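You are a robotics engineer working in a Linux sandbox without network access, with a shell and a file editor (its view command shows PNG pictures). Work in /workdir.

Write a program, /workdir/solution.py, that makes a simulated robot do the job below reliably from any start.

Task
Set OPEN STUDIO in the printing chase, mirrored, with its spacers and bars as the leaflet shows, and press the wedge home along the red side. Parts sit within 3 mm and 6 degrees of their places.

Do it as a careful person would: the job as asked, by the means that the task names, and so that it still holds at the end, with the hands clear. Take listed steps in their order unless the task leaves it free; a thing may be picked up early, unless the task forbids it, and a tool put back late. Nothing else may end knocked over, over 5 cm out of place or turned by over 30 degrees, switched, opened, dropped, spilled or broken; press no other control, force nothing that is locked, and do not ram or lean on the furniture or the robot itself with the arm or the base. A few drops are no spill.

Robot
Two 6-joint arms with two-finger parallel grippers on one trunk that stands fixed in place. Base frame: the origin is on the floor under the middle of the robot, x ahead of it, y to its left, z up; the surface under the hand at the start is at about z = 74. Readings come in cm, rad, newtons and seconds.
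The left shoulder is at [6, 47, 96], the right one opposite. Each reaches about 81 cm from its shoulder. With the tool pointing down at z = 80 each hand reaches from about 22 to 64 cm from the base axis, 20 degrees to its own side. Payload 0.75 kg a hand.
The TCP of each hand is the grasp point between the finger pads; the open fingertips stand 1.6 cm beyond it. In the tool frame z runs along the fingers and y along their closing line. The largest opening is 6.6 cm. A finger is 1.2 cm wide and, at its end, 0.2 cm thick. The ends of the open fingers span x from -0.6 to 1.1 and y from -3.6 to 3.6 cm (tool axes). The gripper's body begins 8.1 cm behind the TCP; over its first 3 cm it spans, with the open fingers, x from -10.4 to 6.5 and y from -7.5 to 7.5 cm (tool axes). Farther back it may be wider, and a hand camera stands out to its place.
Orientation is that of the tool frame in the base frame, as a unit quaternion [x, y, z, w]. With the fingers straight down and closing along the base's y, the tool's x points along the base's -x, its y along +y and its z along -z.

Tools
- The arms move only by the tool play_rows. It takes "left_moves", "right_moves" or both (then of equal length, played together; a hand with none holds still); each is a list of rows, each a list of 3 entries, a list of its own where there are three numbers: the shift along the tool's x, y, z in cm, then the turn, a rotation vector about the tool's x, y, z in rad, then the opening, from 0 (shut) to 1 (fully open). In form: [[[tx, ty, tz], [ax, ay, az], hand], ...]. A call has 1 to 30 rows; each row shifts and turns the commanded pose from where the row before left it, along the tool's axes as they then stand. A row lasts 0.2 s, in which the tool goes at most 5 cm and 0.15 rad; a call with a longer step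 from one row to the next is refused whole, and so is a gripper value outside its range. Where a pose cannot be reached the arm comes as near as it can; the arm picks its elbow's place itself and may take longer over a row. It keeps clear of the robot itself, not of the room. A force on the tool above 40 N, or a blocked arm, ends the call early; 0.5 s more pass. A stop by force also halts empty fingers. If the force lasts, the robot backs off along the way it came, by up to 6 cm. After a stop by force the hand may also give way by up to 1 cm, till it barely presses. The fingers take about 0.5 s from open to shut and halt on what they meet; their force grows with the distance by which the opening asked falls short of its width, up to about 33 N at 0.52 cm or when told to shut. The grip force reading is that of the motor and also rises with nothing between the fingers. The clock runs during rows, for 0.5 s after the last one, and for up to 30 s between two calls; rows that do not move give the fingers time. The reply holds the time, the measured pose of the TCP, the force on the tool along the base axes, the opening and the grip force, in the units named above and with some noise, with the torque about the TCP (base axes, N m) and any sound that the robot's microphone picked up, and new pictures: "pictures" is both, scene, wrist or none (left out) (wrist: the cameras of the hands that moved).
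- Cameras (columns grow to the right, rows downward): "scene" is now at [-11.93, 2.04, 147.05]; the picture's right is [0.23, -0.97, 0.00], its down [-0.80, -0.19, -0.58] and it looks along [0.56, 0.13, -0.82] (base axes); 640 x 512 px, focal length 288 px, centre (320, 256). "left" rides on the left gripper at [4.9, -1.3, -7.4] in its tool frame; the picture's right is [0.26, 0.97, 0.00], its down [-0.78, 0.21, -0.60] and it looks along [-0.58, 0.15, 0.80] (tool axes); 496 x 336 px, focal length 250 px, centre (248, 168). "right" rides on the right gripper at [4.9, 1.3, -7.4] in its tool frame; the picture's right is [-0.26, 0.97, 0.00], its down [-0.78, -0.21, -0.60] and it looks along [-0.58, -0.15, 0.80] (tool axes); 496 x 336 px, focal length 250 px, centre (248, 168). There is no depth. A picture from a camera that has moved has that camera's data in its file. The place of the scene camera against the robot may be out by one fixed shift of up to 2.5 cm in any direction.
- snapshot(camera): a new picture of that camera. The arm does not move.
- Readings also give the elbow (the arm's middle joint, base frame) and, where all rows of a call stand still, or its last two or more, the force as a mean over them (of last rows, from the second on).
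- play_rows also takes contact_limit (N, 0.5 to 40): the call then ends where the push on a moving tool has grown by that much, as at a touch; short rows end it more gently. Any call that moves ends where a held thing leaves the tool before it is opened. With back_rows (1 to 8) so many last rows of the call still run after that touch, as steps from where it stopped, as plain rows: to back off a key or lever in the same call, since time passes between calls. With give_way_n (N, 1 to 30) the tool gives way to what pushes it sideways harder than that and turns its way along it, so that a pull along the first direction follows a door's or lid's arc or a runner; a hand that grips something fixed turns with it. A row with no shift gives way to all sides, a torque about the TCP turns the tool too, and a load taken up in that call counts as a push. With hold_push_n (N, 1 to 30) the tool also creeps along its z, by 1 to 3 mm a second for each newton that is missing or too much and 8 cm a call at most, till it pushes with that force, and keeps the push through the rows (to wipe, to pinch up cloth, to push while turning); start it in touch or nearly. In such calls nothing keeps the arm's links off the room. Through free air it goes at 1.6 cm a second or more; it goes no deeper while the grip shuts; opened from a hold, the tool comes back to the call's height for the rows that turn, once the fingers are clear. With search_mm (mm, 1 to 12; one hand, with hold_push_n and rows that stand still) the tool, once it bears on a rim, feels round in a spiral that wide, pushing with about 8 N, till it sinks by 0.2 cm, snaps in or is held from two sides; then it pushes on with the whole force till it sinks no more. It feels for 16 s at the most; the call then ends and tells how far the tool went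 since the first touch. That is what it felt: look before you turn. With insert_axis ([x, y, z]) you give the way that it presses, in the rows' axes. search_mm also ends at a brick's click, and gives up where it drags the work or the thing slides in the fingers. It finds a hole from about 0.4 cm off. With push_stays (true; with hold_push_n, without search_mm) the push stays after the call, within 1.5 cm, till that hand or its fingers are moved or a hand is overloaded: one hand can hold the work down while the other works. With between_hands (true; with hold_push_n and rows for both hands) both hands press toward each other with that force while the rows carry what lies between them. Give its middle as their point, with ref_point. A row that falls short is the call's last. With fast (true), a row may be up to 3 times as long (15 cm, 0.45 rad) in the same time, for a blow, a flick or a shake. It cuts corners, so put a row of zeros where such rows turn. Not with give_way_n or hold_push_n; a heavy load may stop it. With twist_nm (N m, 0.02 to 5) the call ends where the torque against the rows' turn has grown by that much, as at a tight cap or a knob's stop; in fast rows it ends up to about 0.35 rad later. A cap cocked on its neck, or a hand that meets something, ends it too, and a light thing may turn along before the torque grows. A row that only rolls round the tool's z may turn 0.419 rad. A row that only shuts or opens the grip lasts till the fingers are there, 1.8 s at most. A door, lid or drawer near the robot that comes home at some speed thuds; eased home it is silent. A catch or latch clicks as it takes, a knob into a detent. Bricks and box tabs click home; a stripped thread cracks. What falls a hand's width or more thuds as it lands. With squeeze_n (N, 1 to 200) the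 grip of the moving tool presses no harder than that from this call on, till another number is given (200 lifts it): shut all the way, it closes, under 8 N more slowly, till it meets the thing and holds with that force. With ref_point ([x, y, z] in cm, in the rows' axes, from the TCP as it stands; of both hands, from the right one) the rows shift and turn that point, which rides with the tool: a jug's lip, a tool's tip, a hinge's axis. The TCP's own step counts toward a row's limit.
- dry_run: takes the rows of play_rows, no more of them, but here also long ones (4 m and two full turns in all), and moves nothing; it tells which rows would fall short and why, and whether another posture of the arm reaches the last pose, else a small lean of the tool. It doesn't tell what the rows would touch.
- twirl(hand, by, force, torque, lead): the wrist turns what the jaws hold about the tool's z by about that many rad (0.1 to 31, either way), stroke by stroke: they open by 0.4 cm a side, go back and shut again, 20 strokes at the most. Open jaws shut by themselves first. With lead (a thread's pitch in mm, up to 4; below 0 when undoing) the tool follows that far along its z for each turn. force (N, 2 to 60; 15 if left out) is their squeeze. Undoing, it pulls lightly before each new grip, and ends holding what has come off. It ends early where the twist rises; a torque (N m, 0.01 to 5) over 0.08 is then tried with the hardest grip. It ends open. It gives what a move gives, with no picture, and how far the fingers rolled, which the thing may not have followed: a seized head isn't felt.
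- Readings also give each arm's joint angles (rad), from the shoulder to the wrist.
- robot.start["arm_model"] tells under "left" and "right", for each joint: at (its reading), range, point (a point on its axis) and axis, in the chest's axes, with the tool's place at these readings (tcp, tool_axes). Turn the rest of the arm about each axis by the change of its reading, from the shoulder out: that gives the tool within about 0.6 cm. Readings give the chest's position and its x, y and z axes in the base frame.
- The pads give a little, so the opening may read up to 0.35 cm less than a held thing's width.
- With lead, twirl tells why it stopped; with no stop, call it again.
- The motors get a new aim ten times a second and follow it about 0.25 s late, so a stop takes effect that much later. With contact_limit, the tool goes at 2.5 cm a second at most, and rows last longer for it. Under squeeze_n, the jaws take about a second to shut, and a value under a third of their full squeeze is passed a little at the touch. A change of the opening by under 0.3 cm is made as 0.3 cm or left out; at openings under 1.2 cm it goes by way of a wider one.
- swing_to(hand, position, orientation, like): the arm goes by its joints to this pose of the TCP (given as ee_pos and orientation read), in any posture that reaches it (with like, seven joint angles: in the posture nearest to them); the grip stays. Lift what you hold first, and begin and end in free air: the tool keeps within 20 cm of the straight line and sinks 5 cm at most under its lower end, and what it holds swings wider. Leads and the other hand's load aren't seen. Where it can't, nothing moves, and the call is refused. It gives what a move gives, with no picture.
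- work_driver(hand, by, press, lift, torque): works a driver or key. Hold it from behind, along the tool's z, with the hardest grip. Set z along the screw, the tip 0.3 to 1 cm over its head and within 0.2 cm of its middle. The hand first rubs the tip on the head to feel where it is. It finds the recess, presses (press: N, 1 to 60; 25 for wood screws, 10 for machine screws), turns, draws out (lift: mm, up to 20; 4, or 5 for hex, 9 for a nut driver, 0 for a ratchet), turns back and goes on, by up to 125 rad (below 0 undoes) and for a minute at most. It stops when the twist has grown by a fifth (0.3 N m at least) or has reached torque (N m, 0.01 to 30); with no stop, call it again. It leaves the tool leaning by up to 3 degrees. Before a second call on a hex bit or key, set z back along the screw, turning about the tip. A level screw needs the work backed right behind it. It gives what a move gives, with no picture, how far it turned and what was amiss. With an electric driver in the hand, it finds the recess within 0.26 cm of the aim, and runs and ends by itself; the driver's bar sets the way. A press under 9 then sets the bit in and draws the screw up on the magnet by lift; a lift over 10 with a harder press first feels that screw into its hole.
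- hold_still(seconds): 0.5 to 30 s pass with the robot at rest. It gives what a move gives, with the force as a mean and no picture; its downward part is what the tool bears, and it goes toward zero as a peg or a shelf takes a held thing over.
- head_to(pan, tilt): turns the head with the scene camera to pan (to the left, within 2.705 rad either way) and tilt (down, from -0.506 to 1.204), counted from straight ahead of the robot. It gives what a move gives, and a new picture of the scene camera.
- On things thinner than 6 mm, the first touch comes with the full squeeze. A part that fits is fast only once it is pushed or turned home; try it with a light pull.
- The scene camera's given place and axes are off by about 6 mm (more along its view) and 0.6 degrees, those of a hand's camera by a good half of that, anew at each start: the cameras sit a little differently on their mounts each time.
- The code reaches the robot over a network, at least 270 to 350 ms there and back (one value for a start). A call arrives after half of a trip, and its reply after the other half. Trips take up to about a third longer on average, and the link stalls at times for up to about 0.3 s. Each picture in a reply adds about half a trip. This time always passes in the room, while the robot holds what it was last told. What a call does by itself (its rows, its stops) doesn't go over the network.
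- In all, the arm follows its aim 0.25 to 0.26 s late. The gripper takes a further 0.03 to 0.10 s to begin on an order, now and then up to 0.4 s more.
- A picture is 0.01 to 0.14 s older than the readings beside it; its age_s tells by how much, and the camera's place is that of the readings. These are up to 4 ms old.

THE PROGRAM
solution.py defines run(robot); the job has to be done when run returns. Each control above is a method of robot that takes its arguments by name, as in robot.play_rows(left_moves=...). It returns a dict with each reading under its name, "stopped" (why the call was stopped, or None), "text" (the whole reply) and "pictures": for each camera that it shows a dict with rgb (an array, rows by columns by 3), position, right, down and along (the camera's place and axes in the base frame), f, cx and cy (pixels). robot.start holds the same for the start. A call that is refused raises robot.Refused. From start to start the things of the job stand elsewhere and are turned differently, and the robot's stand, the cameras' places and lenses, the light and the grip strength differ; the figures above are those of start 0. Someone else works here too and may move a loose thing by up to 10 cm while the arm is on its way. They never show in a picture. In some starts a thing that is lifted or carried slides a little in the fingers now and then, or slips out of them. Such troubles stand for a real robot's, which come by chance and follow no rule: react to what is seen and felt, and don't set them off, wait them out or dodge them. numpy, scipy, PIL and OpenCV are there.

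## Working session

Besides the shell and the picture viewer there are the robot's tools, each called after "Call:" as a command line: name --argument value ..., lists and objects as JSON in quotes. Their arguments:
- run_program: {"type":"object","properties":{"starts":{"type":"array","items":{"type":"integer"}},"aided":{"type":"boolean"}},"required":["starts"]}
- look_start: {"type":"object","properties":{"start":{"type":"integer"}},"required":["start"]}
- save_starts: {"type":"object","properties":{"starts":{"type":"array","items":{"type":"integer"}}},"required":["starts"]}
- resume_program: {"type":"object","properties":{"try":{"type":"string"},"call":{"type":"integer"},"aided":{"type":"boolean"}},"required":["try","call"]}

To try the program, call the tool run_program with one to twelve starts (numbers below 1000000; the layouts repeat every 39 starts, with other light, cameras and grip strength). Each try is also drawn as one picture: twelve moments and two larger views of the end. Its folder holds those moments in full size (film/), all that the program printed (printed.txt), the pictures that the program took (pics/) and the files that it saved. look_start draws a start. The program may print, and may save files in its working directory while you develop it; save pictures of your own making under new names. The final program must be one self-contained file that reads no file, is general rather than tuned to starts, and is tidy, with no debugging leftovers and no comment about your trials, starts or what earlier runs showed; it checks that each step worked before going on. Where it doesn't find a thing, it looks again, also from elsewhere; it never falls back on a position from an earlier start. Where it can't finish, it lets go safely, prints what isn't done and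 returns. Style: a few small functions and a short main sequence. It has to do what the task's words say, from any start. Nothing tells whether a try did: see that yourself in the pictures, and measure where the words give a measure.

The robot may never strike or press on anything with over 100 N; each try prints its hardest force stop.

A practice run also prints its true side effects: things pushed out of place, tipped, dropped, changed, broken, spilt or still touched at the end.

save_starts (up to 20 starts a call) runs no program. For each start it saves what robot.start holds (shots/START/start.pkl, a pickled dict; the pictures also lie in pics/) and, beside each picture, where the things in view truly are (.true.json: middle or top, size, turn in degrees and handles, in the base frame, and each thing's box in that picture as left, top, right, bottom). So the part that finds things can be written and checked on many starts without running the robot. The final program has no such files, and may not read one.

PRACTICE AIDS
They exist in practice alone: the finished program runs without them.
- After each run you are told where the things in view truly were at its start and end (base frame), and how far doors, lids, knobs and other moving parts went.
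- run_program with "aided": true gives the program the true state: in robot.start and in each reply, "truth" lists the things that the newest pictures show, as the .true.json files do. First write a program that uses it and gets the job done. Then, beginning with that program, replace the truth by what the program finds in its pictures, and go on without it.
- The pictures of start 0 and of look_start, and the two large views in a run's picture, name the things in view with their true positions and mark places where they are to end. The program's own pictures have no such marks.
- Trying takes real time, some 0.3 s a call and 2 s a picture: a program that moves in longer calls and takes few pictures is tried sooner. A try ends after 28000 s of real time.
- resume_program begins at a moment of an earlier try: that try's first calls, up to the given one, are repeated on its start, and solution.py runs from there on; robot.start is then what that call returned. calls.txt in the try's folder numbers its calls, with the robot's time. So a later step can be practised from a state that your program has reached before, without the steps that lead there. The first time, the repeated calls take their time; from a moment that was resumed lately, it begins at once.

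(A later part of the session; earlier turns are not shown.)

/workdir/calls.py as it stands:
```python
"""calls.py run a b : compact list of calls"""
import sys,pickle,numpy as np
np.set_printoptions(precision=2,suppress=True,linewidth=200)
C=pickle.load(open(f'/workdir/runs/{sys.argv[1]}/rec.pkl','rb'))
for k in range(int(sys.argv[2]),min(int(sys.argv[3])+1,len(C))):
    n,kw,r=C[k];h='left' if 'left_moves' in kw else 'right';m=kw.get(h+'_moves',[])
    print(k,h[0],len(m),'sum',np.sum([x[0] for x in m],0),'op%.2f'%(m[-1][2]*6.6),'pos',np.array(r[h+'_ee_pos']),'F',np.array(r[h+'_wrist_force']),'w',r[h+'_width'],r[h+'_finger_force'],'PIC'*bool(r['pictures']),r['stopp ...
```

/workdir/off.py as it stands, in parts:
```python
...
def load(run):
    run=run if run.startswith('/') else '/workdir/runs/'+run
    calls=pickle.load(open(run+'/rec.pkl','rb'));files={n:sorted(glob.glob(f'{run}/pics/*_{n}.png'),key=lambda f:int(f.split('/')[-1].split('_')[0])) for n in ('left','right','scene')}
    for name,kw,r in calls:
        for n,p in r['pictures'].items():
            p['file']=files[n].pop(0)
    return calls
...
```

Call:
run_program --starts '[281,285,286,287,288,289,290,291,292,293,294,295]' --aided true

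```text
start 281: the program ran to its end; ended at 1679 s after 721 calls; force stops 0; side effects: none; picture: runs/055_start281/film.png
truly, at the start (base frame, cm): printing chase middle [42.1, -6.0, 74.8], turned -93.0 degrees; metal spacer middle [35.4, -19.3, 75.6], turned 74.0 degrees; letter o block middle [45.9, 17.0, 76.0], turned -90.0 degrees; letter p block middle [31.4, 6.6, 75.2], turned 149.0 degrees; letter e block middle [45.5, 9.1, 76.0], turned 163.0 degrees; letter n block middle [33.6, 27.7, 75.6], turned -128.0 degrees; metal spacer middle [29.7, -22.8, 74.8], turned -135.0 degrees; spacing bar middle [48.4, -25.7, 75.6], turned -90.0 degrees; letter s block middle [38.5, 21.7, 76.0], turned -90.0 degrees; letter t block middle [56.6, 20.1, 75.2], turned 117.0 degrees; letter u block middle [38.5, 10.9, 76.0], turned -63.0 degrees; letter d block middle [41.5, 33.9, 75.2], turned 104.0 degrees; letter i block middle [45.9, 13.6, 76.0], turned -90.0 degrees; letter o block middle [22.0, 14.2, 75.2], turned 160.0 degrees; spacing bar middle [44.3, -25.7, 75.6], turned -90.0 degrees; locking wedge middle [40.3, -25.7, 76.1], turned -90.0 degrees
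truly, at the end (base frame, cm): printing chase middle [42.8, -6.3, 74.8], turned -94.0 degrees; metal spacer middle [47.3, -0.7, 75.2], turned 86.0 degrees; letter o block middle [46.6, -10.3, 75.6], turned -94.0 degrees; letter p block middle [46.7, -7.7, 75.6], turned -94.0 degrees; letter e block middle [46.9, -5.5, 75.6], turned -94.0 degrees; letter n block middle [47.1, -3.0, 75.6], turned -94.0 degrees; metal spacer middle [46.4, -12.6, 75.2], turned 86.0 degrees; spacing bar middle [39.2, -6.0, 75.2], turned -94.0 degrees; letter s block middle [41.3, -12.0, 75.6], turned 86.0 degrees; letter t block middle [41.5, -9.7, 75.6], turned -94.0 degrees; letter u block middle [41.7, -7.3, 75.6], turned -94.0 degrees; letter d block middle [41.9, -4.8, 75.6], turned -94.0 degrees; letter i block middle [42.0, -2.8, 75.6], turned -94.0 degrees; letter o block middle [42.1, -0.8, 75.6], turned -94.0 degrees; spacing bar middle [44.3, -6.5, 75.2], turned 86.0 degrees; locking wedge middle [37.7, -5.9, 75.8], turned 86.0 degrees
 144 !cut short stopped in row 2 (left hand): the held thing left the tool; the commanded pose is now the meas
 144 !trouble the left arm was stopped: stopped in row 2 (left hand): the held thing left the tool; the comman
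 144 !dropped O#8 (28.52,18.28,75.55 y-135.6 t0.5)
calls 722 pics 124 real 2009s cpu 145s clock 1679

start 285: the program ran to its end; ended at 1589 s after 705 calls; force stops 0; side effects: none; picture: runs/055_start285/film.png
truly, at the start (base frame, cm): printing chase middle [52.0, 3.4, 74.8], turned -89.0 degrees; metal spacer middle [45.2, -9.3, 75.6], turned -107.0 degrees; letter o block middle [64.9, 28.7, 75.2], turned 123.0 degrees; letter p block middle [38.3, 18.3, 75.2], turned -88.0 degrees; letter e block middle [55.9, 20.5, 76.0], turned -90.0 degrees; letter n block middle [36.7, 39.7, 75.2], turned 112.0 degrees; metal spacer middle [49.4, -26.4, 74.9], turned 98.0 degrees; spacing bar middle [58.4, -15.7, 75.6], turned -90.0 degrees; letter s block middle [38.4, 32.2, 75.2], turned -112.0 degrees; letter t block middle [55.9, 16.8, 76.0], turned -90.0 degrees; letter u block middle [50.9, 19.7, 76.0], turned 166.0 degrees; letter d block middle [55.5, 42.6, 75.2], turned 124.0 degrees; letter i block middle [66.7, 33.1, 75.2], turned -84.0 degrees; letter o block middle [42.4, 24.8, 75.2], turned -177.0 degrees; spacing bar middle [54.3, -15.7, 75.6], turned -90.0 degrees; locking wedge middle [50.3, -15.7, 76.1], turned -90.0 degrees
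truly, at the end (base frame, cm): printing chase middle [51.5, 3.0, 74.8], turned -89.0 degrees; metal spacer middle [55.7, -2.9, 75.2], turned -89.0 degrees; letter o block middle [50.4, 8.4, 75.6], turned 91.0 degrees; letter p block middle [55.6, 1.9, 75.6], turned -89.0 degrees; letter e block middle [55.6, 4.2, 75.6], turned -89.0 degrees; letter n block middle [55.5, 6.6, 75.6], turned -89.0 degrees; metal spacer middle [55.5, 9.0, 75.2], turned 91.0 degrees; spacing bar middle [47.9, 3.0, 75.2], turned -89.0 degrees; letter s block middle [50.6, -2.7, 75.6], turned 91.0 degrees; letter t block middle [50.5, -0.5, 75.6], turned -89.0 degrees; letter u block middle [50.5, 1.9, 75.6], turned -89.0 degrees; letter d block middle [50.5, 4.5, 75.6], turned -89.0 degrees; letter i block middle [50.5, 6.4, 75.6], turned 91.0 degrees; letter o block middle [55.6, -0.6, 75.6], turned -89.0 degrees; spacing bar middle [53.0, 3.0, 75.2], turned -89.0 degrees; locking wedge middle [46.4, 3.0, 75.8], turned -89.0 degrees
 409 !trouble the U is not where it was 
 651 !cut short stopped in row 4 (left hand): the arm was blocked (hand on something outside); the commanded p
 655 !resync [ 0.01 -0.03  0.01 -0.   -0.01  0.01]
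 673 !resync [ 0.01 -0.04  0.01 -0.01 -0.01  0.02]
calls 706 pics 110 real 2008s cpu 129s clock 1589

start 286: the program ran to its end; ended at 1471 s after 667 calls; force stops 0; side effects: none; picture: runs/055_start286/film.png
truly, at the start (base frame, cm): printing chase middle [52.2, 4.0, 74.8], turned -90.0 degrees; metal spacer middle [46.2, -11.7, 75.6], turned 0.0 degrees; letter o block middle [55.9, 27.0, 76.0], turned -90.0 degrees; letter p block middle [50.8, 15.4, 76.0], turned 77.0 degrees; letter e block middle [55.8, 21.7, 76.0], turned 127.0 degrees; letter n block middle [55.6, 43.1, 75.2], turned -122.0 degrees; metal spacer middle [46.2, -19.7, 75.6], turned 0.0 degrees; spacing bar middle [58.4, -15.7, 75.6], turned -90.0 degrees; letter s block middle [33.7, 27.9, 75.2], turned -31.0 degrees; letter t block middle [55.9, 16.8, 76.0], turned -90.0 degrees; letter u block middle [42.8, 23.2, 75.5], turned -99.0 degrees; letter d block middle [49.3, 43.0, 75.2], turned 88.0 degrees; letter i block middle [64.4, 30.2, 75.2], turned 138.0 degrees; letter o block middle [48.5, 20.5, 76.0], turned -90.0 degrees; spacing bar middle [54.3, -15.7, 75.6], turned -90.0 degrees; locking wedge middle [50.3, -15.7, 76.1], turned -90.0 degrees
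truly, at the end (base frame, cm): printing chase middle [51.6, 4.4, 74.8], turned -90.0 degrees; metal spacer middle [55.7, 10.4, 75.2], turned -90.0 degrees; letter o block middle [55.7, 0.7, 75.6], turned -90.0 degrees; letter p block middle [55.7, 3.3, 75.6], turned -90.0 degrees; letter e block middle [55.7, 5.5, 75.6], turned -90.0 degrees; letter n block middle [55.7, 8.0, 75.6], turned 90.0 degrees; metal spacer middle [55.7, -1.6, 75.2], turned 90.0 degrees; spacing bar middle [48.1, 4.5, 75.2], turned -90.0 degrees; letter s block middle [50.6, -1.4, 75.6], turned 90.0 degrees; letter t block middle [50.6, 0.9, 75.6], turned -90.0 degrees; letter u block middle [50.6, 3.3, 75.6], turned -90.0 degrees; letter d block middle [50.6, 5.8, 75.6], turned -90.0 degrees; letter i block middle [50.6, 7.8, 75.6], turned 90.0 degrees; letter o block middle [50.6, 9.8, 75.6], turned 90.0 degrees; spacing bar middle [53.2, 4.4, 75.2], turned -90.0 degrees; locking wedge middle [46.5, 4.4, 75.8], turned -90.0 degrees
calls 668 pics 104 real 1792s cpu 122s clock 1471

start 287: the program ran to its end; ended at 1533 s after 668 calls; force stops 0; side effects: none; picture: runs/055_start287/film.png
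truly, at the start (base frame, cm): printing chase middle [52.2, -6.0, 74.8], turned -90.0 degrees; metal spacer middle [46.2, -17.3, 75.6], turned -112.0 degrees; letter o block middle [55.9, 17.0, 76.0], turned -90.0 degrees; letter p block middle [40.3, 7.5, 75.2], turned 82.0 degrees; letter e block middle [65.5, 20.5, 75.2], turned -94.0 degrees; letter n block middle [39.2, 29.0, 75.2], turned 56.0 degrees; metal spacer middle [43.1, -26.8, 75.3], turned 38.0 degrees; spacing bar middle [58.4, -25.7, 75.6], turned -90.0 degrees; letter s block middle [48.5, 21.7, 76.0], turned -90.0 degrees; letter t block middle [55.9, 6.9, 76.0], turned -90.0 degrees; letter u block middle [43.0, 13.5, 75.6], turned -123.0 degrees; letter d block middle [56.4, 33.8, 75.2], turned 16.0 degrees; letter i block middle [60.6, 21.0, 75.2], turned -173.0 degrees; letter o block middle [50.7, 11.6, 76.0], turned -2.0 degrees; spacing bar middle [54.3, -25.7, 75.6], turned -90.0 degrees; locking wedge middle [50.3, -25.7, 76.1], turned -90.0 degrees
truly, at the end (base frame, cm): printing chase middle [51.5, -6.8, 74.8], turned -90.0 degrees; metal spacer middle [55.5, -12.8, 75.2], turned 89.0 degrees; letter o block middle [50.5, -1.4, 75.6], turned -91.0 degrees; letter p block middle [55.6, -8.0, 75.6], turned -91.0 degrees; letter e block middle [55.6, -5.8, 75.6], turned -91.0 degrees; letter n block middle [55.6, -3.3, 75.6], turned -91.0 degrees; metal spacer middle [55.6, -1.0, 75.2], turned -91.0 degrees; spacing bar middle [47.9, -6.8, 75.2], turned -91.0 degrees; letter s block middle [50.4, -12.6, 75.6], turned -91.0 degrees; letter t block middle [50.4, -10.3, 75.6], turned -91.0 degrees; letter u block middle [50.5, -7.9, 75.6], turned -91.0 degrees; letter d block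 middle [50.5, -5.4, 75.6], turned -91.0 degrees; letter i block middle [50.5, -3.4, 75.6], turned 89.0 degrees; letter o block middle [55.5, -10.6, 75.6], turned -91.0 degrees; spacing bar middle [53.0, -6.8, 75.2], turned 89.0 degrees; locking wedge middle [46.4, -6.8, 75.8], turned 89.0 degrees
 148 !trouble the O cannot be set with this grip 
calls 669 pics 108 real 1879s cpu 124s clock 1533

start 288: the program ran to its end; ended at 1477 s after 637 calls; force stops 0; side effects: none; picture: runs/055_start288/film.png
truly, at the start (base frame, cm): printing chase middle [52.2, -1.0, 74.8], turned -90.0 degrees; metal spacer middle [46.2, -16.7, 75.6], turned 0.0 degrees; letter o block middle [55.9, 22.0, 76.0], turned -90.0 degrees; letter p block middle [36.1, 3.7, 75.2], turned -87.0 degrees; letter e block middle [64.7, 26.6, 75.2], turned -54.0 degrees; letter n block middle [46.2, 34.3, 75.5], turned 61.0 degrees; metal spacer middle [41.2, -29.7, 74.8], turned 107.0 degrees; spacing bar middle [58.4, -20.7, 75.6], turned -90.0 degrees; letter s block middle [36.9, 18.7, 75.2], turned 4.0 degrees; letter t block middle [51.9, 11.9, 76.0], turned -107.0 degrees; letter u block middle [42.1, 23.6, 75.2], turned -172.0 degrees; letter d block middle [58.6, 31.3, 76.0], turned 48.0 degrees; letter i block middle [55.7, 17.1, 76.0], turned 26.0 degrees; letter o block middle [42.3, 17.0, 75.2], turned -115.0 degrees; spacing bar middle [54.3, -20.7, 75.6], turned -90.0 degrees; locking wedge middle [50.3, -20.7, 76.1], turned -90.0 degrees
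truly, at the end (base frame, cm): printing chase middle [51.4, -1.3, 74.8], turned -90.0 degrees; metal spacer middle [55.5, 4.6, 75.2], turned 90.0 degrees; letter o block middle [55.4, -5.0, 75.6], turned -90.0 degrees; letter p block middle [55.4, -2.5, 75.6], turned -90.0 degrees; letter e block middle [55.4, -0.2, 75.6], turned -90.0 degrees; letter n block middle [55.4, 2.2, 75.6], turned -90.0 degrees; metal spacer middle [55.4, -7.3, 75.2], turned -90.0 degrees; spacing bar middle [47.8, -1.3, 75.2], turned -90.0 degrees; letter s block middle [50.3, -7.1, 75.6], turned 90.0 degrees; letter t block middle [50.3, -4.8, 75.6], turned -90.0 degrees; letter u block middle [50.3, -2.4, 75.6], turned -90.0 degrees; letter d block middle [50.3, 0.1, 75.6], turned -90.0 degrees; letter i block middle [50.3, 2.1, 75.6], turned -90.0 degrees; letter o block middle [50.4, 4.1, 75.6], turned -90.0 degrees; spacing bar middle [52.9, -1.4, 75.2], turned -90.0 degrees; locking wedge middle [46.2, -1.3, 75.8], turned 90.0 degrees
 254 !cut short stopped in row 4 (right hand): the held thing left the tool; the commanded pose is now the mea
 254 !trouble the right arm was stopped: stopped in row 4 (right hand): the held thing left the tool; the comm
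 254 !dropped spacer#20 (46.66,-17.12,79.41 y0.7 t3.4)
 256 !resync [-0.   -0.01 -0.02  0.    0.   -0.01]
calls 638 pics 109 real 1832s cpu 132s clock 1477

start 289: the program ran to its end; ended at 1844 s after 803 calls; force stops 0; side effects: none; picture: runs/055_start289/film.png
truly, at the start (base frame, cm): printing chase middle [57.3, 7.7, 74.8], turned -91.0 degrees; metal spacer middle [47.3, -5.7, 74.9], turned 166.0 degrees; letter o block middle [60.9, 32.0, 76.0], turned -90.0 degrees; letter p block middle [43.2, 18.6, 75.2], turned 180.0 degrees; letter e block middle [60.9, 25.5, 76.0], turned -90.0 degrees; letter n block middle [50.0, 37.6, 76.0], turned 177.0 degrees; metal spacer middle [56.6, -14.4, 75.6], turned 150.0 degrees; spacing bar middle [63.4, -10.7, 75.6], turned -90.0 degrees; letter s block middle [41.5, 31.5, 75.2], turned 3.0 degrees; letter t block middle [58.1, 21.6, 76.0], turned 92.0 degrees; letter u block middle [47.7, 25.7, 75.5], turned 36.0 degrees; letter d block middle [42.6, 44.9, 75.2], turned 136.0 degrees; letter i block middle [70.6, 34.8, 75.2], turned 12.0 degrees; letter o block middle [53.5, 25.5, 76.0], turned -90.0 degrees; spacing bar middle [63.2, -21.7, 74.8], turned 174.0 degrees; locking wedge middle [44.5, -19.7, 74.7], turned -113.0 degrees
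truly, at the end (base frame, cm): printing chase middle [56.9, 7.4, 74.8], turned -91.0 degrees; metal spacer middle [60.9, 1.3, 75.3], turned -5.0 degrees; letter o block middle [56.0, 12.8, 75.6], turned 89.0 degrees; letter p block middle [61.0, 6.1, 75.6], turned -91.0 degrees; letter e block middle [61.0, 8.3, 75.6], turned -91.0 degrees; letter n block middle [61.0, 10.8, 75.6], turned 89.0 degrees; metal spacer middle [61.1, 13.3, 75.2], turned 89.0 degrees; spacing bar middle [53.3, 7.4, 75.2], turned -91.0 degrees; letter s block middle [55.8, 1.7, 75.6], turned -91.0 degrees; letter t block middle [55.8, 3.9, 75.6], turned -91.0 degrees; letter u block middle [55.9, 6.3, 75.6], turned -91.0 degrees; letter d block middle [55.9, 8.9, 75.6], turned -91.0 degrees; letter i block middle [55.9, 10.8, 75.6], turned -91.0 degrees; letter o block middle [60.9, 3.5, 75.6], turned -91.0 degrees; spacing bar middle [58.4, 7.3, 75.2], turned -91.0 degrees; locking wedge middle [51.8, 7.5, 75.8], turned 89.0 degrees
 331 !cut short stopped in row 9 (right hand): the held thing left the tool; the commanded pose is now the mea
 331 !trouble the right arm was stopped: stopped in row 9 (right hand): the held thing left the tool; the comm
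 331 !dropped bar#18 (63.56,-16.73,85.53 y169.0 t2.5)
 333 !resync [ 0.   -0.02 -0.01 -0.01 -0.    0.01]
 681 !trouble the wedge has its foot on the other side 
calls 804 pics 128 real 2205s cpu 151s clock 1844

start 290: the program ran to its end; ended at 1810 s after 726 calls; force stops 0; side effects: none; picture: runs/055_start290/film.png
truly, at the start (base frame, cm): printing chase middle [52.2, 4.0, 74.8], turned -90.0 degrees; metal spacer middle [46.2, -11.7, 75.6], turned 0.0 degrees; letter o block middle [55.9, 27.0, 76.0], turned -90.0 degrees; letter p block middle [37.5, 4.2, 75.2], turned 56.0 degrees; letter e block middle [62.8, 32.0, 75.2], turned 40.0 degrees; letter n block middle [48.6, 42.3, 75.2], turned 173.0 degrees; metal spacer middle [43.6, -22.9, 75.3], turned 139.0 degrees; spacing bar middle [58.4, -15.7, 75.6], turned -90.0 degrees; letter s block middle [39.1, 19.1, 75.2], turned -81.0 degrees; letter t block middle [54.9, 20.5, 76.0], turned 73.0 degrees; letter u block middle [48.5, 24.2, 76.0], turned -90.0 degrees; letter d block middle [42.8, 44.5, 75.2], turned -48.0 degrees; letter i block middle [67.0, 29.8, 75.2], turned 178.0 degrees; letter o block middle [48.5, 20.5, 76.0], turned -90.0 degrees; spacing bar middle [53.9, -19.4, 75.6], turned 90.0 degrees; locking wedge middle [50.3, -15.7, 76.1], turned -90.0 degrees
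truly, at the end (base frame, cm): printing chase middle [51.8, 3.9, 74.8], turned -90.0 degrees; metal spacer middle [55.9, -2.0, 75.2], turned 90.0 degrees; letter o block middle [55.9, 0.3, 75.6], turned -90.0 degrees; letter p block middle [55.9, 2.8, 75.6], turned -90.0 degrees; letter e block middle [55.8, 5.1, 75.6], turned -90.0 degrees; letter n block middle [55.8, 7.5, 75.6], turned -90.0 degrees; metal spacer middle [55.8, 9.9, 75.2], turned -90.0 degrees; spacing bar middle [48.2, 3.9, 75.2], turned -90.0 degrees; letter s block middle [50.8, -1.8, 75.6], turned 90.0 degrees; letter t block middle [50.8, 0.4, 75.6], turned -90.0 degrees; letter u block middle [50.8, 2.8, 75.6], turned -90.0 degrees; letter d block middle [50.7, 5.4, 75.6], turned -90.0 degrees; letter i block middle [50.7, 7.3, 75.6], turned 90.0 degrees; letter o block middle [50.7, 9.3, 75.6], turned 90.0 degrees; spacing bar middle [53.3, 4.0, 75.2], turned 90.0 degrees; locking wedge middle [46.7, 3.9, 75.8], turned -90.0 degrees
 586 !cut short stopped in row 4 (right hand): the held thing left the tool; the commanded pose is now the mea
 586 !trouble the right arm was stopped: stopped in row 4 (right hand): the held thing left the tool; the comm
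 586 !dropped bar#18 (59.03,-14.94,79.26 y91.1 t0.2)
 588 !resync [ 0.   -0.02 -0.02  0.    0.01  0.01]
calls 727 pics 129 real 2181s cpu 177s clock 1810

start 291: the program ran to its end; ended at 1523 s after 663 calls; force stops 0; side effects: none; picture: runs/055_start291/film.png
truly, at the start (base frame, cm): printing chase middle [52.2, 4.0, 74.8], turned -90.0 degrees; metal spacer middle [46.2, -11.7, 75.6], turned 0.0 degrees; letter o block middle [53.9, 25.9, 76.0], turned -128.0 degrees; letter p block middle [37.0, 6.6, 75.2], turned -27.0 degrees; letter e block middle [55.9, 20.5, 76.0], turned -90.0 degrees; letter n block middle [36.6, 40.0, 75.2], turned 10.0 degrees; metal spacer middle [39.9, -12.6, 74.8], turned -16.0 degrees; spacing bar middle [58.4, -15.7, 75.6], turned -90.0 degrees; letter s block middle [40.3, 29.3, 75.2], turned -39.0 degrees; letter t block middle [55.9, 16.8, 76.0], turned -90.0 degrees; letter u block middle [48.5, 24.2, 76.0], turned -90.0 degrees; letter d block middle [56.0, 42.4, 75.2], turned 71.0 degrees; letter i block middle [63.4, 27.8, 75.2], turned -65.0 degrees; letter o block middle [42.1, 20.1, 75.2], turned 164.0 degrees; spacing bar middle [54.3, -15.7, 75.6], turned -90.0 degrees; locking wedge middle [50.3, -15.7, 76.1], turned -90.0 degrees
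truly, at the end (base frame, cm): printing chase middle [51.4, 4.6, 74.8], turned -90.0 degrees; metal spacer middle [55.4, -1.4, 75.2], turned 90.0 degrees; letter o block middle [50.3, 10.0, 75.6], turned 90.0 degrees; letter p block middle [55.4, 3.5, 75.6], turned -90.0 degrees; letter e block middle [55.4, 5.7, 75.6], turned -90.0 degrees; letter n block middle [55.4, 8.2, 75.6], turned 90.0 degrees; metal spacer middle [55.5, 10.5, 75.2], turned 90.0 degrees; spacing bar middle [47.8, 4.7, 75.2], turned -90.0 degrees; letter s block middle [50.3, -1.2, 75.6], turned 90.0 degrees; letter t block middle [50.3, 1.1, 75.6], turned -90.0 degrees; letter u block middle [50.3, 3.5, 75.6], turned -90.0 degrees; letter d block middle [50.3, 6.0, 75.6], turned -90.0 degrees; letter i block middle [50.3, 8.0, 75.6], turned -90.0 degrees; letter o block middle [55.4, 0.9, 75.6], turned -90.0 degrees; spacing bar middle [52.9, 4.6, 75.2], turned -90.0 degrees; locking wedge middle [46.2, 4.6, 75.8], turned -90.0 degrees
calls 664 pics 116 real 1844s cpu 141s clock 1523

start 292: the program ran to its end; ended at 1717 s after 732 calls; force stops 0; side effects: none; picture: runs/055_start292/film.png
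truly, at the start (base frame, cm): printing chase middle [52.2, 9.0, 74.8], turned -90.0 degrees; metal spacer middle [46.2, -6.7, 75.6], turned 0.0 degrees; letter o block middle [55.9, 30.3, 76.0], turned 159.0 degrees; letter p block middle [40.7, 21.5, 75.2], turned 152.0 degrees; letter e block middle [55.9, 25.5, 76.0], turned -90.0 degrees; letter n block middle [39.9, 47.6, 75.2], turned 57.0 degrees; metal spacer middle [41.5, -10.1, 74.8], turned 31.0 degrees; spacing bar middle [64.6, -16.3, 75.3], turned 162.0 degrees; letter s block middle [35.5, 30.0, 75.2], turned -60.0 degrees; letter t block middle [55.9, 21.8, 76.0], turned -90.0 degrees; letter u block middle [42.1, 27.0, 75.2], turned 65.0 degrees; letter d block middle [39.5, 41.7, 75.2], turned 63.0 degrees; letter i block middle [64.7, 35.2, 75.2], turned -166.0 degrees; letter o block middle [48.5, 25.5, 76.0], turned -90.0 degrees; spacing bar middle [54.0, -14.7, 75.6], turned -90.0 degrees; locking wedge middle [50.3, -10.7, 76.1], turned -90.0 degrees
truly, at the end (base frame, cm): printing chase middle [51.7, 8.8, 74.8], turned -90.0 degrees; metal spacer middle [55.8, 2.8, 75.2], turned 90.0 degrees; letter o block middle [50.7, 14.2, 75.6], turned -90.0 degrees; letter p block middle [55.8, 7.7, 75.6], turned -90.0 degrees; letter e block middle [55.8, 9.9, 75.6], turned -90.0 degrees; letter n block middle [55.8, 12.4, 75.6], turned -90.0 degrees; metal spacer middle [55.8, 14.8, 75.2], turned -90.0 degrees; spacing bar middle [48.1, 8.8, 75.2], turned -90.0 degrees; letter s block middle [50.7, 3.1, 75.6], turned 90.0 degrees; letter t block middle [50.7, 5.3, 75.6], turned -90.0 degrees; letter u block middle [50.7, 7.7, 75.6], turned -90.0 degrees; letter d block middle [50.7, 10.3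, 75.6], turned -90.0 degrees; letter i block middle [50.7, 12.2, 75.6], turned 90.0 degrees; letter o block middle [55.8, 5.1, 75.6], turned 90.0 degrees; spacing bar middle [53.2, 8.8, 75.2], turned -90.0 degrees; locking wedge middle [46.6, 8.8, 75.8], turned -90.0 degrees
 541 !trouble the right hand has met something 
 619 !trouble the fingers missed the wedge 
calls 733 pics 116 real 1983s cpu 132s clock 1717

start 293: the program ran to its end; ended at 1690 s after 790 calls; force stops 0; side effects: none; picture: runs/055_start293/film.png
truly, at the start (base frame, cm): printing chase middle [57.2, 9.0, 74.8], turned -90.0 degrees; metal spacer middle [51.4, -2.5, 75.6], turned 31.0 degrees; letter o block middle [71.1, 35.9, 75.2], turned 157.0 degrees; letter p block middle [53.5, 21.9, 76.0], turned -90.0 degrees; letter e block middle [60.9, 25.5, 76.0], turned -90.0 degrees; letter n block middle [42.7, 41.2, 75.2], turned -97.0 degrees; metal spacer middle [50.8, -7.9, 75.6], turned 103.0 degrees; spacing bar middle [63.4, -10.7, 75.6], turned -90.0 degrees; letter s block middle [40.4, 26.3, 75.2], turned 67.0 degrees; letter t block middle [60.9, 21.8, 76.0], turned -90.0 degrees; letter u block middle [53.5, 29.2, 76.0], turned -90.0 degrees; letter d block middle [58.1, 46.3, 75.2], turned 96.0 degrees; letter i block middle [60.9, 28.6, 76.0], turned -90.0 degrees; letter o block middle [47.0, 25.3, 75.2], turned 148.0 degrees; spacing bar middle [59.3, -10.7, 75.6], turned -90.0 degrees; locking wedge middle [55.4, -15.2, 75.5], turned 84.0 degrees
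truly, at the end (base frame, cm): printing chase middle [56.8, 8.9, 74.8], turned -90.0 degrees; metal spacer middle [60.9, 3.0, 75.2], turned 90.0 degrees; letter o block middle [55.8, 14.3, 75.6], turned -90.0 degrees; letter p block middle [60.9, 7.8, 75.6], turned -90.0 degrees; letter e block middle [60.9, 10.1, 75.6], turned -90.0 degrees; letter n block middle [60.9, 12.5, 75.6], turned 90.0 degrees; metal spacer middle [60.9, 14.9, 75.2], turned -90.0 degrees; spacing bar middle [53.2, 8.9, 75.2], turned -90.0 degrees; letter s block middle [55.8, 3.2, 75.6], turned 90.0 degrees; letter t block middle [55.8, 5.4, 75.6], turned -90.0 degrees; letter u block middle [55.8, 7.8, 75.6], turned -90.0 degrees; letter d block middle [55.8, 10.4, 75.6], turned -90.0 degrees; letter i block middle [55.8, 12.3, 75.6], turned -90.0 degrees; letter o block middle [60.9, 5.3, 75.6], turned -90.0 degrees; spacing bar middle [58.3, 8.9, 75.2], turned -90.0 degrees; locking wedge middle [51.7, 8.9, 75.8], turned -90.0 degrees
 136 !resync [ 0.    0.    0.01 -0.01  0.01  0.01]
 144 !trouble the left hand has met something 
calls 791 pics 121 real 2048s cpu 135s clock 1690

start 294: the program ran to its end; ended at 1621 s after 677 calls; force stops 0; side effects: none; picture: runs/055_start294/film.png
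truly, at the start (base frame, cm): printing chase middle [52.2, 4.0, 74.8], turned -90.0 degrees; metal spacer middle [45.1, -7.8, 75.6], turned 18.0 degrees; letter o block middle [61.8, 31.1, 75.2], turned -179.0 degrees; letter p block middle [37.3, 4.2, 75.2], turned 83.0 degrees; letter e block middle [55.9, 20.5, 76.0], turned -90.0 degrees; letter n block middle [57.7, 44.4, 75.2], turned 46.0 degrees; metal spacer middle [42.7, -18.6, 74.9], turned 45.0 degrees; spacing bar middle [58.4, -15.7, 75.6], turned -90.0 degrees; letter s block middle [37.5, 30.7, 75.2], turned -148.0 degrees; letter t block middle [55.9, 16.8, 76.0], turned -90.0 degrees; letter u block middle [42.2, 24.1, 75.2], turned 47.0 degrees; letter d block middle [39.7, 40.3, 75.2], turned -54.0 degrees; letter i block middle [67.1, 30.9, 75.2], turned -153.0 degrees; letter o block middle [48.5, 20.5, 76.0], turned -90.0 degrees; spacing bar middle [54.3, -15.7, 75.6], turned -90.0 degrees; locking wedge middle [50.3, -15.7, 76.1], turned -90.0 degrees
truly, at the end (base frame, cm): printing chase middle [51.7, 4.6, 74.8], turned -90.0 degrees; metal spacer middle [55.8, -1.4, 75.2], turned 90.0 degrees; letter o block middle [55.8, 0.9, 75.6], turned 90.0 degrees; letter p block middle [55.8, 3.5, 75.6], turned -90.0 degrees; letter e block middle [55.8, 5.7, 75.6], turned -90.0 degrees; letter n block middle [55.8, 8.2, 75.6], turned -90.0 degrees; metal spacer middle [55.8, 10.6, 75.2], turned 90.0 degrees; spacing bar middle [48.2, 4.6, 75.2], turned -90.0 degrees; letter s block middle [50.7, -1.1, 75.6], turned -90.0 degrees; letter t block middle [50.7, 1.1, 75.6], turned -90.0 degrees; letter u block middle [50.7, 3.5, 75.6], turned -90.0 degrees; letter d block middle [50.7,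 6.1, 75.6], turned -90.0 degrees; letter i block middle [50.7, 8.0, 75.6], turned 90.0 degrees; letter o block middle [50.7, 10.0, 75.6], turned 90.0 degrees; spacing bar middle [53.3, 4.6, 75.2], turned -90.0 degrees; locking wedge middle [46.6, 4.6, 75.8], turned -90.0 degrees
calls 678 pics 120 real 1984s cpu 155s clock 1620

start 295: the program ran to its end; ended at 1730 s after 726 calls; force stops 0; side effects: none; picture: runs/055_start295/film.png
truly, at the start (base frame, cm): printing chase middle [52.2, 4.0, 74.8], turned -90.0 degrees; metal spacer middle [46.1, -9.2, 75.6], turned -123.0 degrees; letter o block middle [55.9, 27.0, 76.0], turned -90.0 degrees; letter p block middle [36.1, 17.3, 75.2], turned -1.0 degrees; letter e block middle [65.8, 30.2, 75.2], turned -170.0 degrees; letter n block middle [46.5, 40.8, 75.2], turned -138.0 degrees; metal spacer middle [45.6, -25.5, 74.8], turned -79.0 degrees; spacing bar middle [58.4, -15.7, 75.6], turned -90.0 degrees; letter s block middle [37.2, 27.0, 75.2], turned 116.0 degrees; letter t block middle [55.9, 16.9, 76.0], turned -90.0 degrees; letter u block middle [48.5, 24.2, 76.0], turned -90.0 degrees; letter d block middle [40.4, 39.7, 75.2], turned -44.0 degrees; letter i block middle [61.9, 32.6, 74.6], turned -121.0 degrees; letter o block middle [42.2, 19.2, 75.2], turned 3.0 degrees; spacing bar middle [54.3, -15.7, 75.6], turned -90.0 degrees; locking wedge middle [50.3, -15.7, 76.1], turned -90.0 degrees
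truly, at the end (base frame, cm): printing chase middle [51.6, 4.0, 74.8], turned -90.0 degrees; metal spacer middle [55.6, 9.9, 75.2], turned 90.0 degrees; letter o block middle [50.5, 9.4, 75.6], turned 90.0 degrees; letter p block middle [55.6, 2.8, 75.6], turned -90.0 degrees; letter e block middle [55.6, 5.1, 75.6], turned -90.0 degrees; letter n block middle [55.6, 7.5, 75.6], turned 90.0 degrees; metal spacer middle [55.6, -2.0, 75.2], turned -90.0 degrees; spacing bar middle [48.0, 4.0, 75.2], turned -90.0 degrees; letter s block middle [50.5, -1.8, 75.6], turned -90.0 degrees; letter t block middle [50.5, 0.5, 75.6], turned -90.0 degrees; letter u block middle [50.5, 2.9, 75.6], turned -90.0 degrees; letter d block middle [50.5, 5.4, 75.6], turned -90.0 degrees; letter i block middle [50.5, 7.4, 75.6], turned -90.0 degrees; letter o block middle [55.6, 0.3, 75.6], turned 90.0 degrees; spacing bar middle [53.1, 4.0, 75.2], turned -90.0 degrees; locking wedge middle [46.4, 4.0, 75.8], turned -90.0 degrees
 137 !trouble the O is not where it was 
 200 !trouble the left hand has met something 
calls 727 pics 123 real 2055s cpu 171s clock 1730
```

```bash
cd /workdir; awk '$1<=175' runs/055_start289/log.txt | grep "spacer#20\|settled\|pushed\|eased\|!" | awk '$1>=60' | cut -c1-180; python3 - <<'E'
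import pickle
C=pickle.load(open('runs/055_start289/rec.pkl','rb'));last=None
for k,c in enumerate(C[:400]):
    t=[(t['centre'],t['yaw'],t['tilt']) for t in c[2].get('truth',[]) if 'spacer' in t['name']] if c[2]['pictures'] else None
    if t and t!=last and 60<k<200: print(k,t);last=t
E
```

```text
  66 settled 0.11
  69 settled 0.05
  81 absorb spacer#20 [s0.65 n36 (47.96,-6.65,74.72 y165.8 t9.0)] 0.82 6.96
  81 track spacer#20 [s0.65 n36 (47.96,-6.65,74.72 y165.8 t9.0)] 0.82 0.50
  81 !chase (58.26,6.72,74.78 y-91.6 t0.2) (41.27,6.73,74.79 y-91.6 t0.2)
  89 settled 0.06
  90 settled 0.09
 113 !chase (41.22,6.82,74.79 y-91.0 t0.2) (41.27,6.73,74.79 y-91.6 t0.2)
 118 absorb spacer#20 [s0.70 n80 (47.91,-6.54,74.81 y165.4 t7.6)] 0.79 6.64
 118 track spacer#20 [s0.70 n80 (47.91,-6.54,74.81 y165.4 t7.6)] 0.79 1.00
 120 settled 0.10
 122 settled 0.10
 123 take spacer#20 1.80 1.72 (0.28,0.02,1.95 y-90.2 t172.5)
 123 !gauge spacer#20 1.72 1.80
 128 absorb spacer#20 [s0.70 n63 (48.20,-6.69,74.71 y165.1 t12.4)] 0.85 5.94
 128 track spacer#20 [s0.70 n63 (48.20,-6.69,74.71 y165.1 t12.4)] 0.85 1.00
 131 settled 0.12
 134 settled 0.09
 135 take spacer#20 3.40 3.28 (0.25,-0.07,1.74 y179.7 t156.7)
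 139 load spacer#20 [s0.91 n43 (44.74,1.19,77.68 y-91.1 t1.0)] [-0.05 -0.02  0.16  0.    0.    0.01]
 141 settled 0.05
 147 settled 0.14
 148 pushed (5.78,4.09,0.87 y0.7 t0.3) [-7.3, -5.3, 2.6]
 149 eased (5.68,4.17,0.85 y0.6 t0.5) [-1.6, -2.2, 1.7]
 153 absorb spacer#20 [s0.99 n36 (45.23,0.85,75.23 y-90.4 t0.2)] 1.00 4.05
 153 track spacer#20 [s0.99 n36 (45.23,0.85,75.23 y-90.4 t0.2)] 1.00 1.00
 155 absorb spacer#20 [s0.68 n74 (45.20,0.89,75.21 y-90.0 t0.2)] 0.84 2.16
 155 track spacer#20 [s0.68 n74 (45.20,0.89,75.21 y-90.0 t0.2)] 0.84 1.00
 155 !examine spacer#20 0.86 0.81 [ 0.02 -0.01  0.02  0.03 -0.02  0.  ]
 155 !set spacer#20 right 3.16 [-0.23 -0.08  0.05 -0.    0.    0.02] True true(-0.1,-0.2,0.1 y42 t90) ch[40.4, 7.6]-90
 163 settled 0.08
 169 settled 0.22
 173 absorb spacer#20 [s0.95 n55 (45.16,0.95,75.16 y-90.5 t0.3)] 0.97 8.96
 173 track spacer#20 [s0.95 n55 (45.16,0.95,75.16 y-90.5 t0.3)] 0.97 1.00
 174 settled 0.06
64 [([47.3, -5.7, 74.9], 166.0, 90), ([56.6, -14.4, 75.6], 150.0, 0)]
128 [([47.3, -5.7, 74.9], 171.0, 90), ([56.6, -14.4, 75.6], 150.0, 0)]
139 [([44.1, 2.0, 78.0], 91.0, 81), ([56.6, -14.4, 75.6], 150.0, 0)]
153 [([44.4, 1.7, 75.3], -48.0, 90), ([56.6, -14.4, 75.6], 150.0, 0)]
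182 [([44.4, 1.6, 75.3], 78.0, 90), ([56.6, -14.4, 75.6], 150.0, 0)]
```

```bash
cd /workdir && awk '$1>=630' runs/055_start285/log.txt | grep "shove\|!" | cut -c1-200; python3 calls.py 055_start285 640 656 | cut -c1-160
```

```text
 630 !heard snap
 630 !press 10 (-0.00,-5.19,2.32 y179.9 t179.8) [-1.7, -3.8, 18.1]
 636 !examine wedge#18 0.96 0.98 [ 0.06 -0.02  0.09  0.01 -0.03 -0.  ]
 636 !pressed [ 0.01 -0.23  0.02  0.    0.    0.01] True true(-0.0,-0.2,0.1 y1 t0) ch[35.9, 3.3]-90
 638 !chase (37.20,2.96,74.80 y-90.1 t0.2) (53.01,2.84,74.79 y-89.8 t0.2)
 647 shove [1.38 0.04 0.  ] [0.86 0.02 0.21] [-8.3, 10.2, 10.5]
 648 shove [3.62 0.54 0.  ] [1.4  0.32 0.18] [-8.1, 7.3, 7.8]
 649 shove [6.94 1.32 0.  ] [2.08 0.49 0.17] [-18.8, 11.9, 12.8]
 650 shove [11.36  2.62  0.  ] [2.76 0.81 0.19] [-22.6, 11.3, 14.7]
 651 !cut short stopped in row 4 (left hand): the arm was blocked (hand on something outside); the commanded pose is now the measured one []
 651 shove [14.68  3.9   0.  ] [2.07 0.8  0.17] [2.1, -1.4, 1.2]
 655 !resync [ 0.01 -0.03  0.01 -0.   -0.01  0.01]
 657 !chase (39.04,2.80,74.79 y-91.4 t0.2) (53.01,2.84,74.79 y-89.8 t0.2)
 665 shove [1.29 0.1  0.  ] [0.81 0.06 0.16] [-7.4, 7.4, 9.3]
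 666 shove [3.82 0.64 0.  ] [1.58 0.34 0.14] [-11.3, 11.0, 13.5]
 667 shove [7.02 1.86 0.  ] [2.   0.76 0.12] [-14.6, 8.8, 12.3]
 668 shove [11.65  3.21  0.  ] [2.89 0.84 0.17] [-23.6, 11.0, 15.5]
 669 !cut short stopped in row 4 (left hand): the arm was blocked (hand on something outside); the commanded pose is now the measured one []
 669 shove [16.48  4.97  0.  ] [3.02 1.1  0.2 ] [1.7, -0.7, 1.5]
 673 !resync [ 0.01 -0.04  0.01 -0.01 -0.01  0.02]
 675 !chase (40.16,2.73,74.79 y-93.0 t0.2) (53.01,2.84,74.79 y-89.8 t0.2)
 685 shove [1.47 0.02 0.  ] [0.92 0.01 0.21] [-8.8, 11.5, 13.3]
 686 shove [3.76 0.51 0.  ] [1.43 0.3  0.13] [-10.8, 9.7, 13.1]
 687 shove [6.75 1.58 0.  ] [1.87 0.67 0.16] [-13.2, 6.3, 10.0]
 688 shove [8.3  2.36 0.  ] [0.97 0.49 0.19] [-14.0, 5.5, 9.9]
 689 shove [8.28 2.14 0.  ] [-0.01 -0.14  0.2 ] [-12.0, 5.4, 8.6]
 690 shove [7.76 1.69 0.  ] [-0.32 -0.28  0.16] [-12.0, 5.1, 7.8]
 691 shove [7.8  1.55 0.  ] [ 0.03 -0.09  0.18] [-14.0, 6.3, 7.7]
 692 shove [7.93 1.41 0.  ] [ 0.08 -0.09  0.2 ] [-12.5, 3.2, 6.2]
 693 shove [8.2  1.23 0.  ] [ 0.17 -0.12  0.25] [-13.7, 6.4, 7.8]
 694 shove [8.31 1.15 0.  ] [ 0.07 -0.04  0.25] [-13.2, 5.2, 7.9]
 695 shove [8.32 0.89 0.  ] [ 0.01 -0.17  0.27] [-13.0, 6.4, 7.7]
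 696 shove [8.91 1.12 0.  ] [0.37 0.14 0.32] [-13.3, 3.6, 5.3]
 697 shove [9.07 0.82 0.  ] [ 0.1  -0.19  0.29] [-14.2, 5.3, 7.5]
 698 shove [9.23 0.71 0.  ] [ 0.11 -0.07  0.33] [-14.4, 4.8, 5.4]
 703 !chase (52.81,2.53,74.79 y-89.9 t0.2) (53.01,2.84,74.79 y-89.8 t0.2)
640 r 3 sum [ 2.74 -3.01  1.04] op6.60 pos [ 28.03 -40.86  97.96] F [3.8 2.4 1.2] w 6.59 0.0    
641 l 30 sum [ -4.47 -29.51   6.15] op6.60 pos [33.61 13.73 87.16] F [-2.5  6.3  1.3] w 6.58 0.1    
642 l 9 sum [  7.58 -10.23   2.63] op6.60 pos [27.96  3.86 81.12] F [-2.4  5.9  1.1] w 6.58 0.0    
643 l 1 sum [0 0 0] op6.60 pos [28.01  3.82 81.13] F [-1.8  4.8  2.7] w 6.58 0.1 PIC   
644 l 6 sum [0.89 0.12 3.49] op6.60 pos [28.04  3.9  77.56] F [-3.3  5.7  2. ] w 6.58 0.0    
645 l 2 sum [-0.12 -0.18 -0.69] op6.60 pos [28.01  3.9  77.68] F [-0.5  1.2 -1.9] w 6.58 0.2    
646 l 4 sum [1.14 0.53 2.45] op6.60 pos [28.    4.06 75.97] F [ 0.6 -1.2  2.5] w 6.58 0.1    
647 l 4 sum [-1.16  0.04  0.66] op6.60 pos [28.18  4.06 75.8 ] F [-8.3 10.2 10.5] w 6.51 0.0    
648 l 4 sum [-1.38  0.13  0.31] op6.60 pos [28.54  3.74 75.78] F [-8.1  7.3  7.8] w 6.54 0.1    
649 l 4 sum [-1.69  0.34  0.44] op6.60 pos [28.83  3.55 75.81] F [-18.8  11.9  12.8] w 6.53 0.1    
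650 l 4 sum [-2.07  0.56  0.57] op6.60 pos [29.13  3.22 75.81] F [-22.6  11.3  14.7] w 6.57 0.0    
651 l 4 sum [-2.47  0.87  0.75] op6.60 pos [30.83  3.2  75.78] F [ 2.1 -1.4  1.2] w 6.57 0.1  stopped in row 4 (left hand): the arm was blocked (hand on somethi
652 l 2 sum [-0.71 -0.56 -1.37] op6.60 pos [30.61  2.78 76.52] F [ 2.4 -4.7 -3.9] w 6.58 0.0    
653 l 2 sum [ 0.63 -0.39 -1.99] op6.60 pos [29.55  2.13 78.28] F [ 2.  -7.4 -2.8] w 6.58 0.0    
654 l 7 sum [-2.25 -1.1  -6.38] op6.60 pos [29.19  1.57 84.53] F [-0.6  0.4 -3.8] w 6.58 0.1    
655 l 21 sum [-6.69 -1.45 -1.68] op6.60 pos [34.8   4.69 87.92] F [ 3.9 -6.2 -2.1] w 6.58 0.1    
656 l 3 sum [-1.26  0.44  2.09] op6.60 pos [35.19  5.26 86.29] F [-4.8  5.1  0.8] w 6.58 0.1    
```

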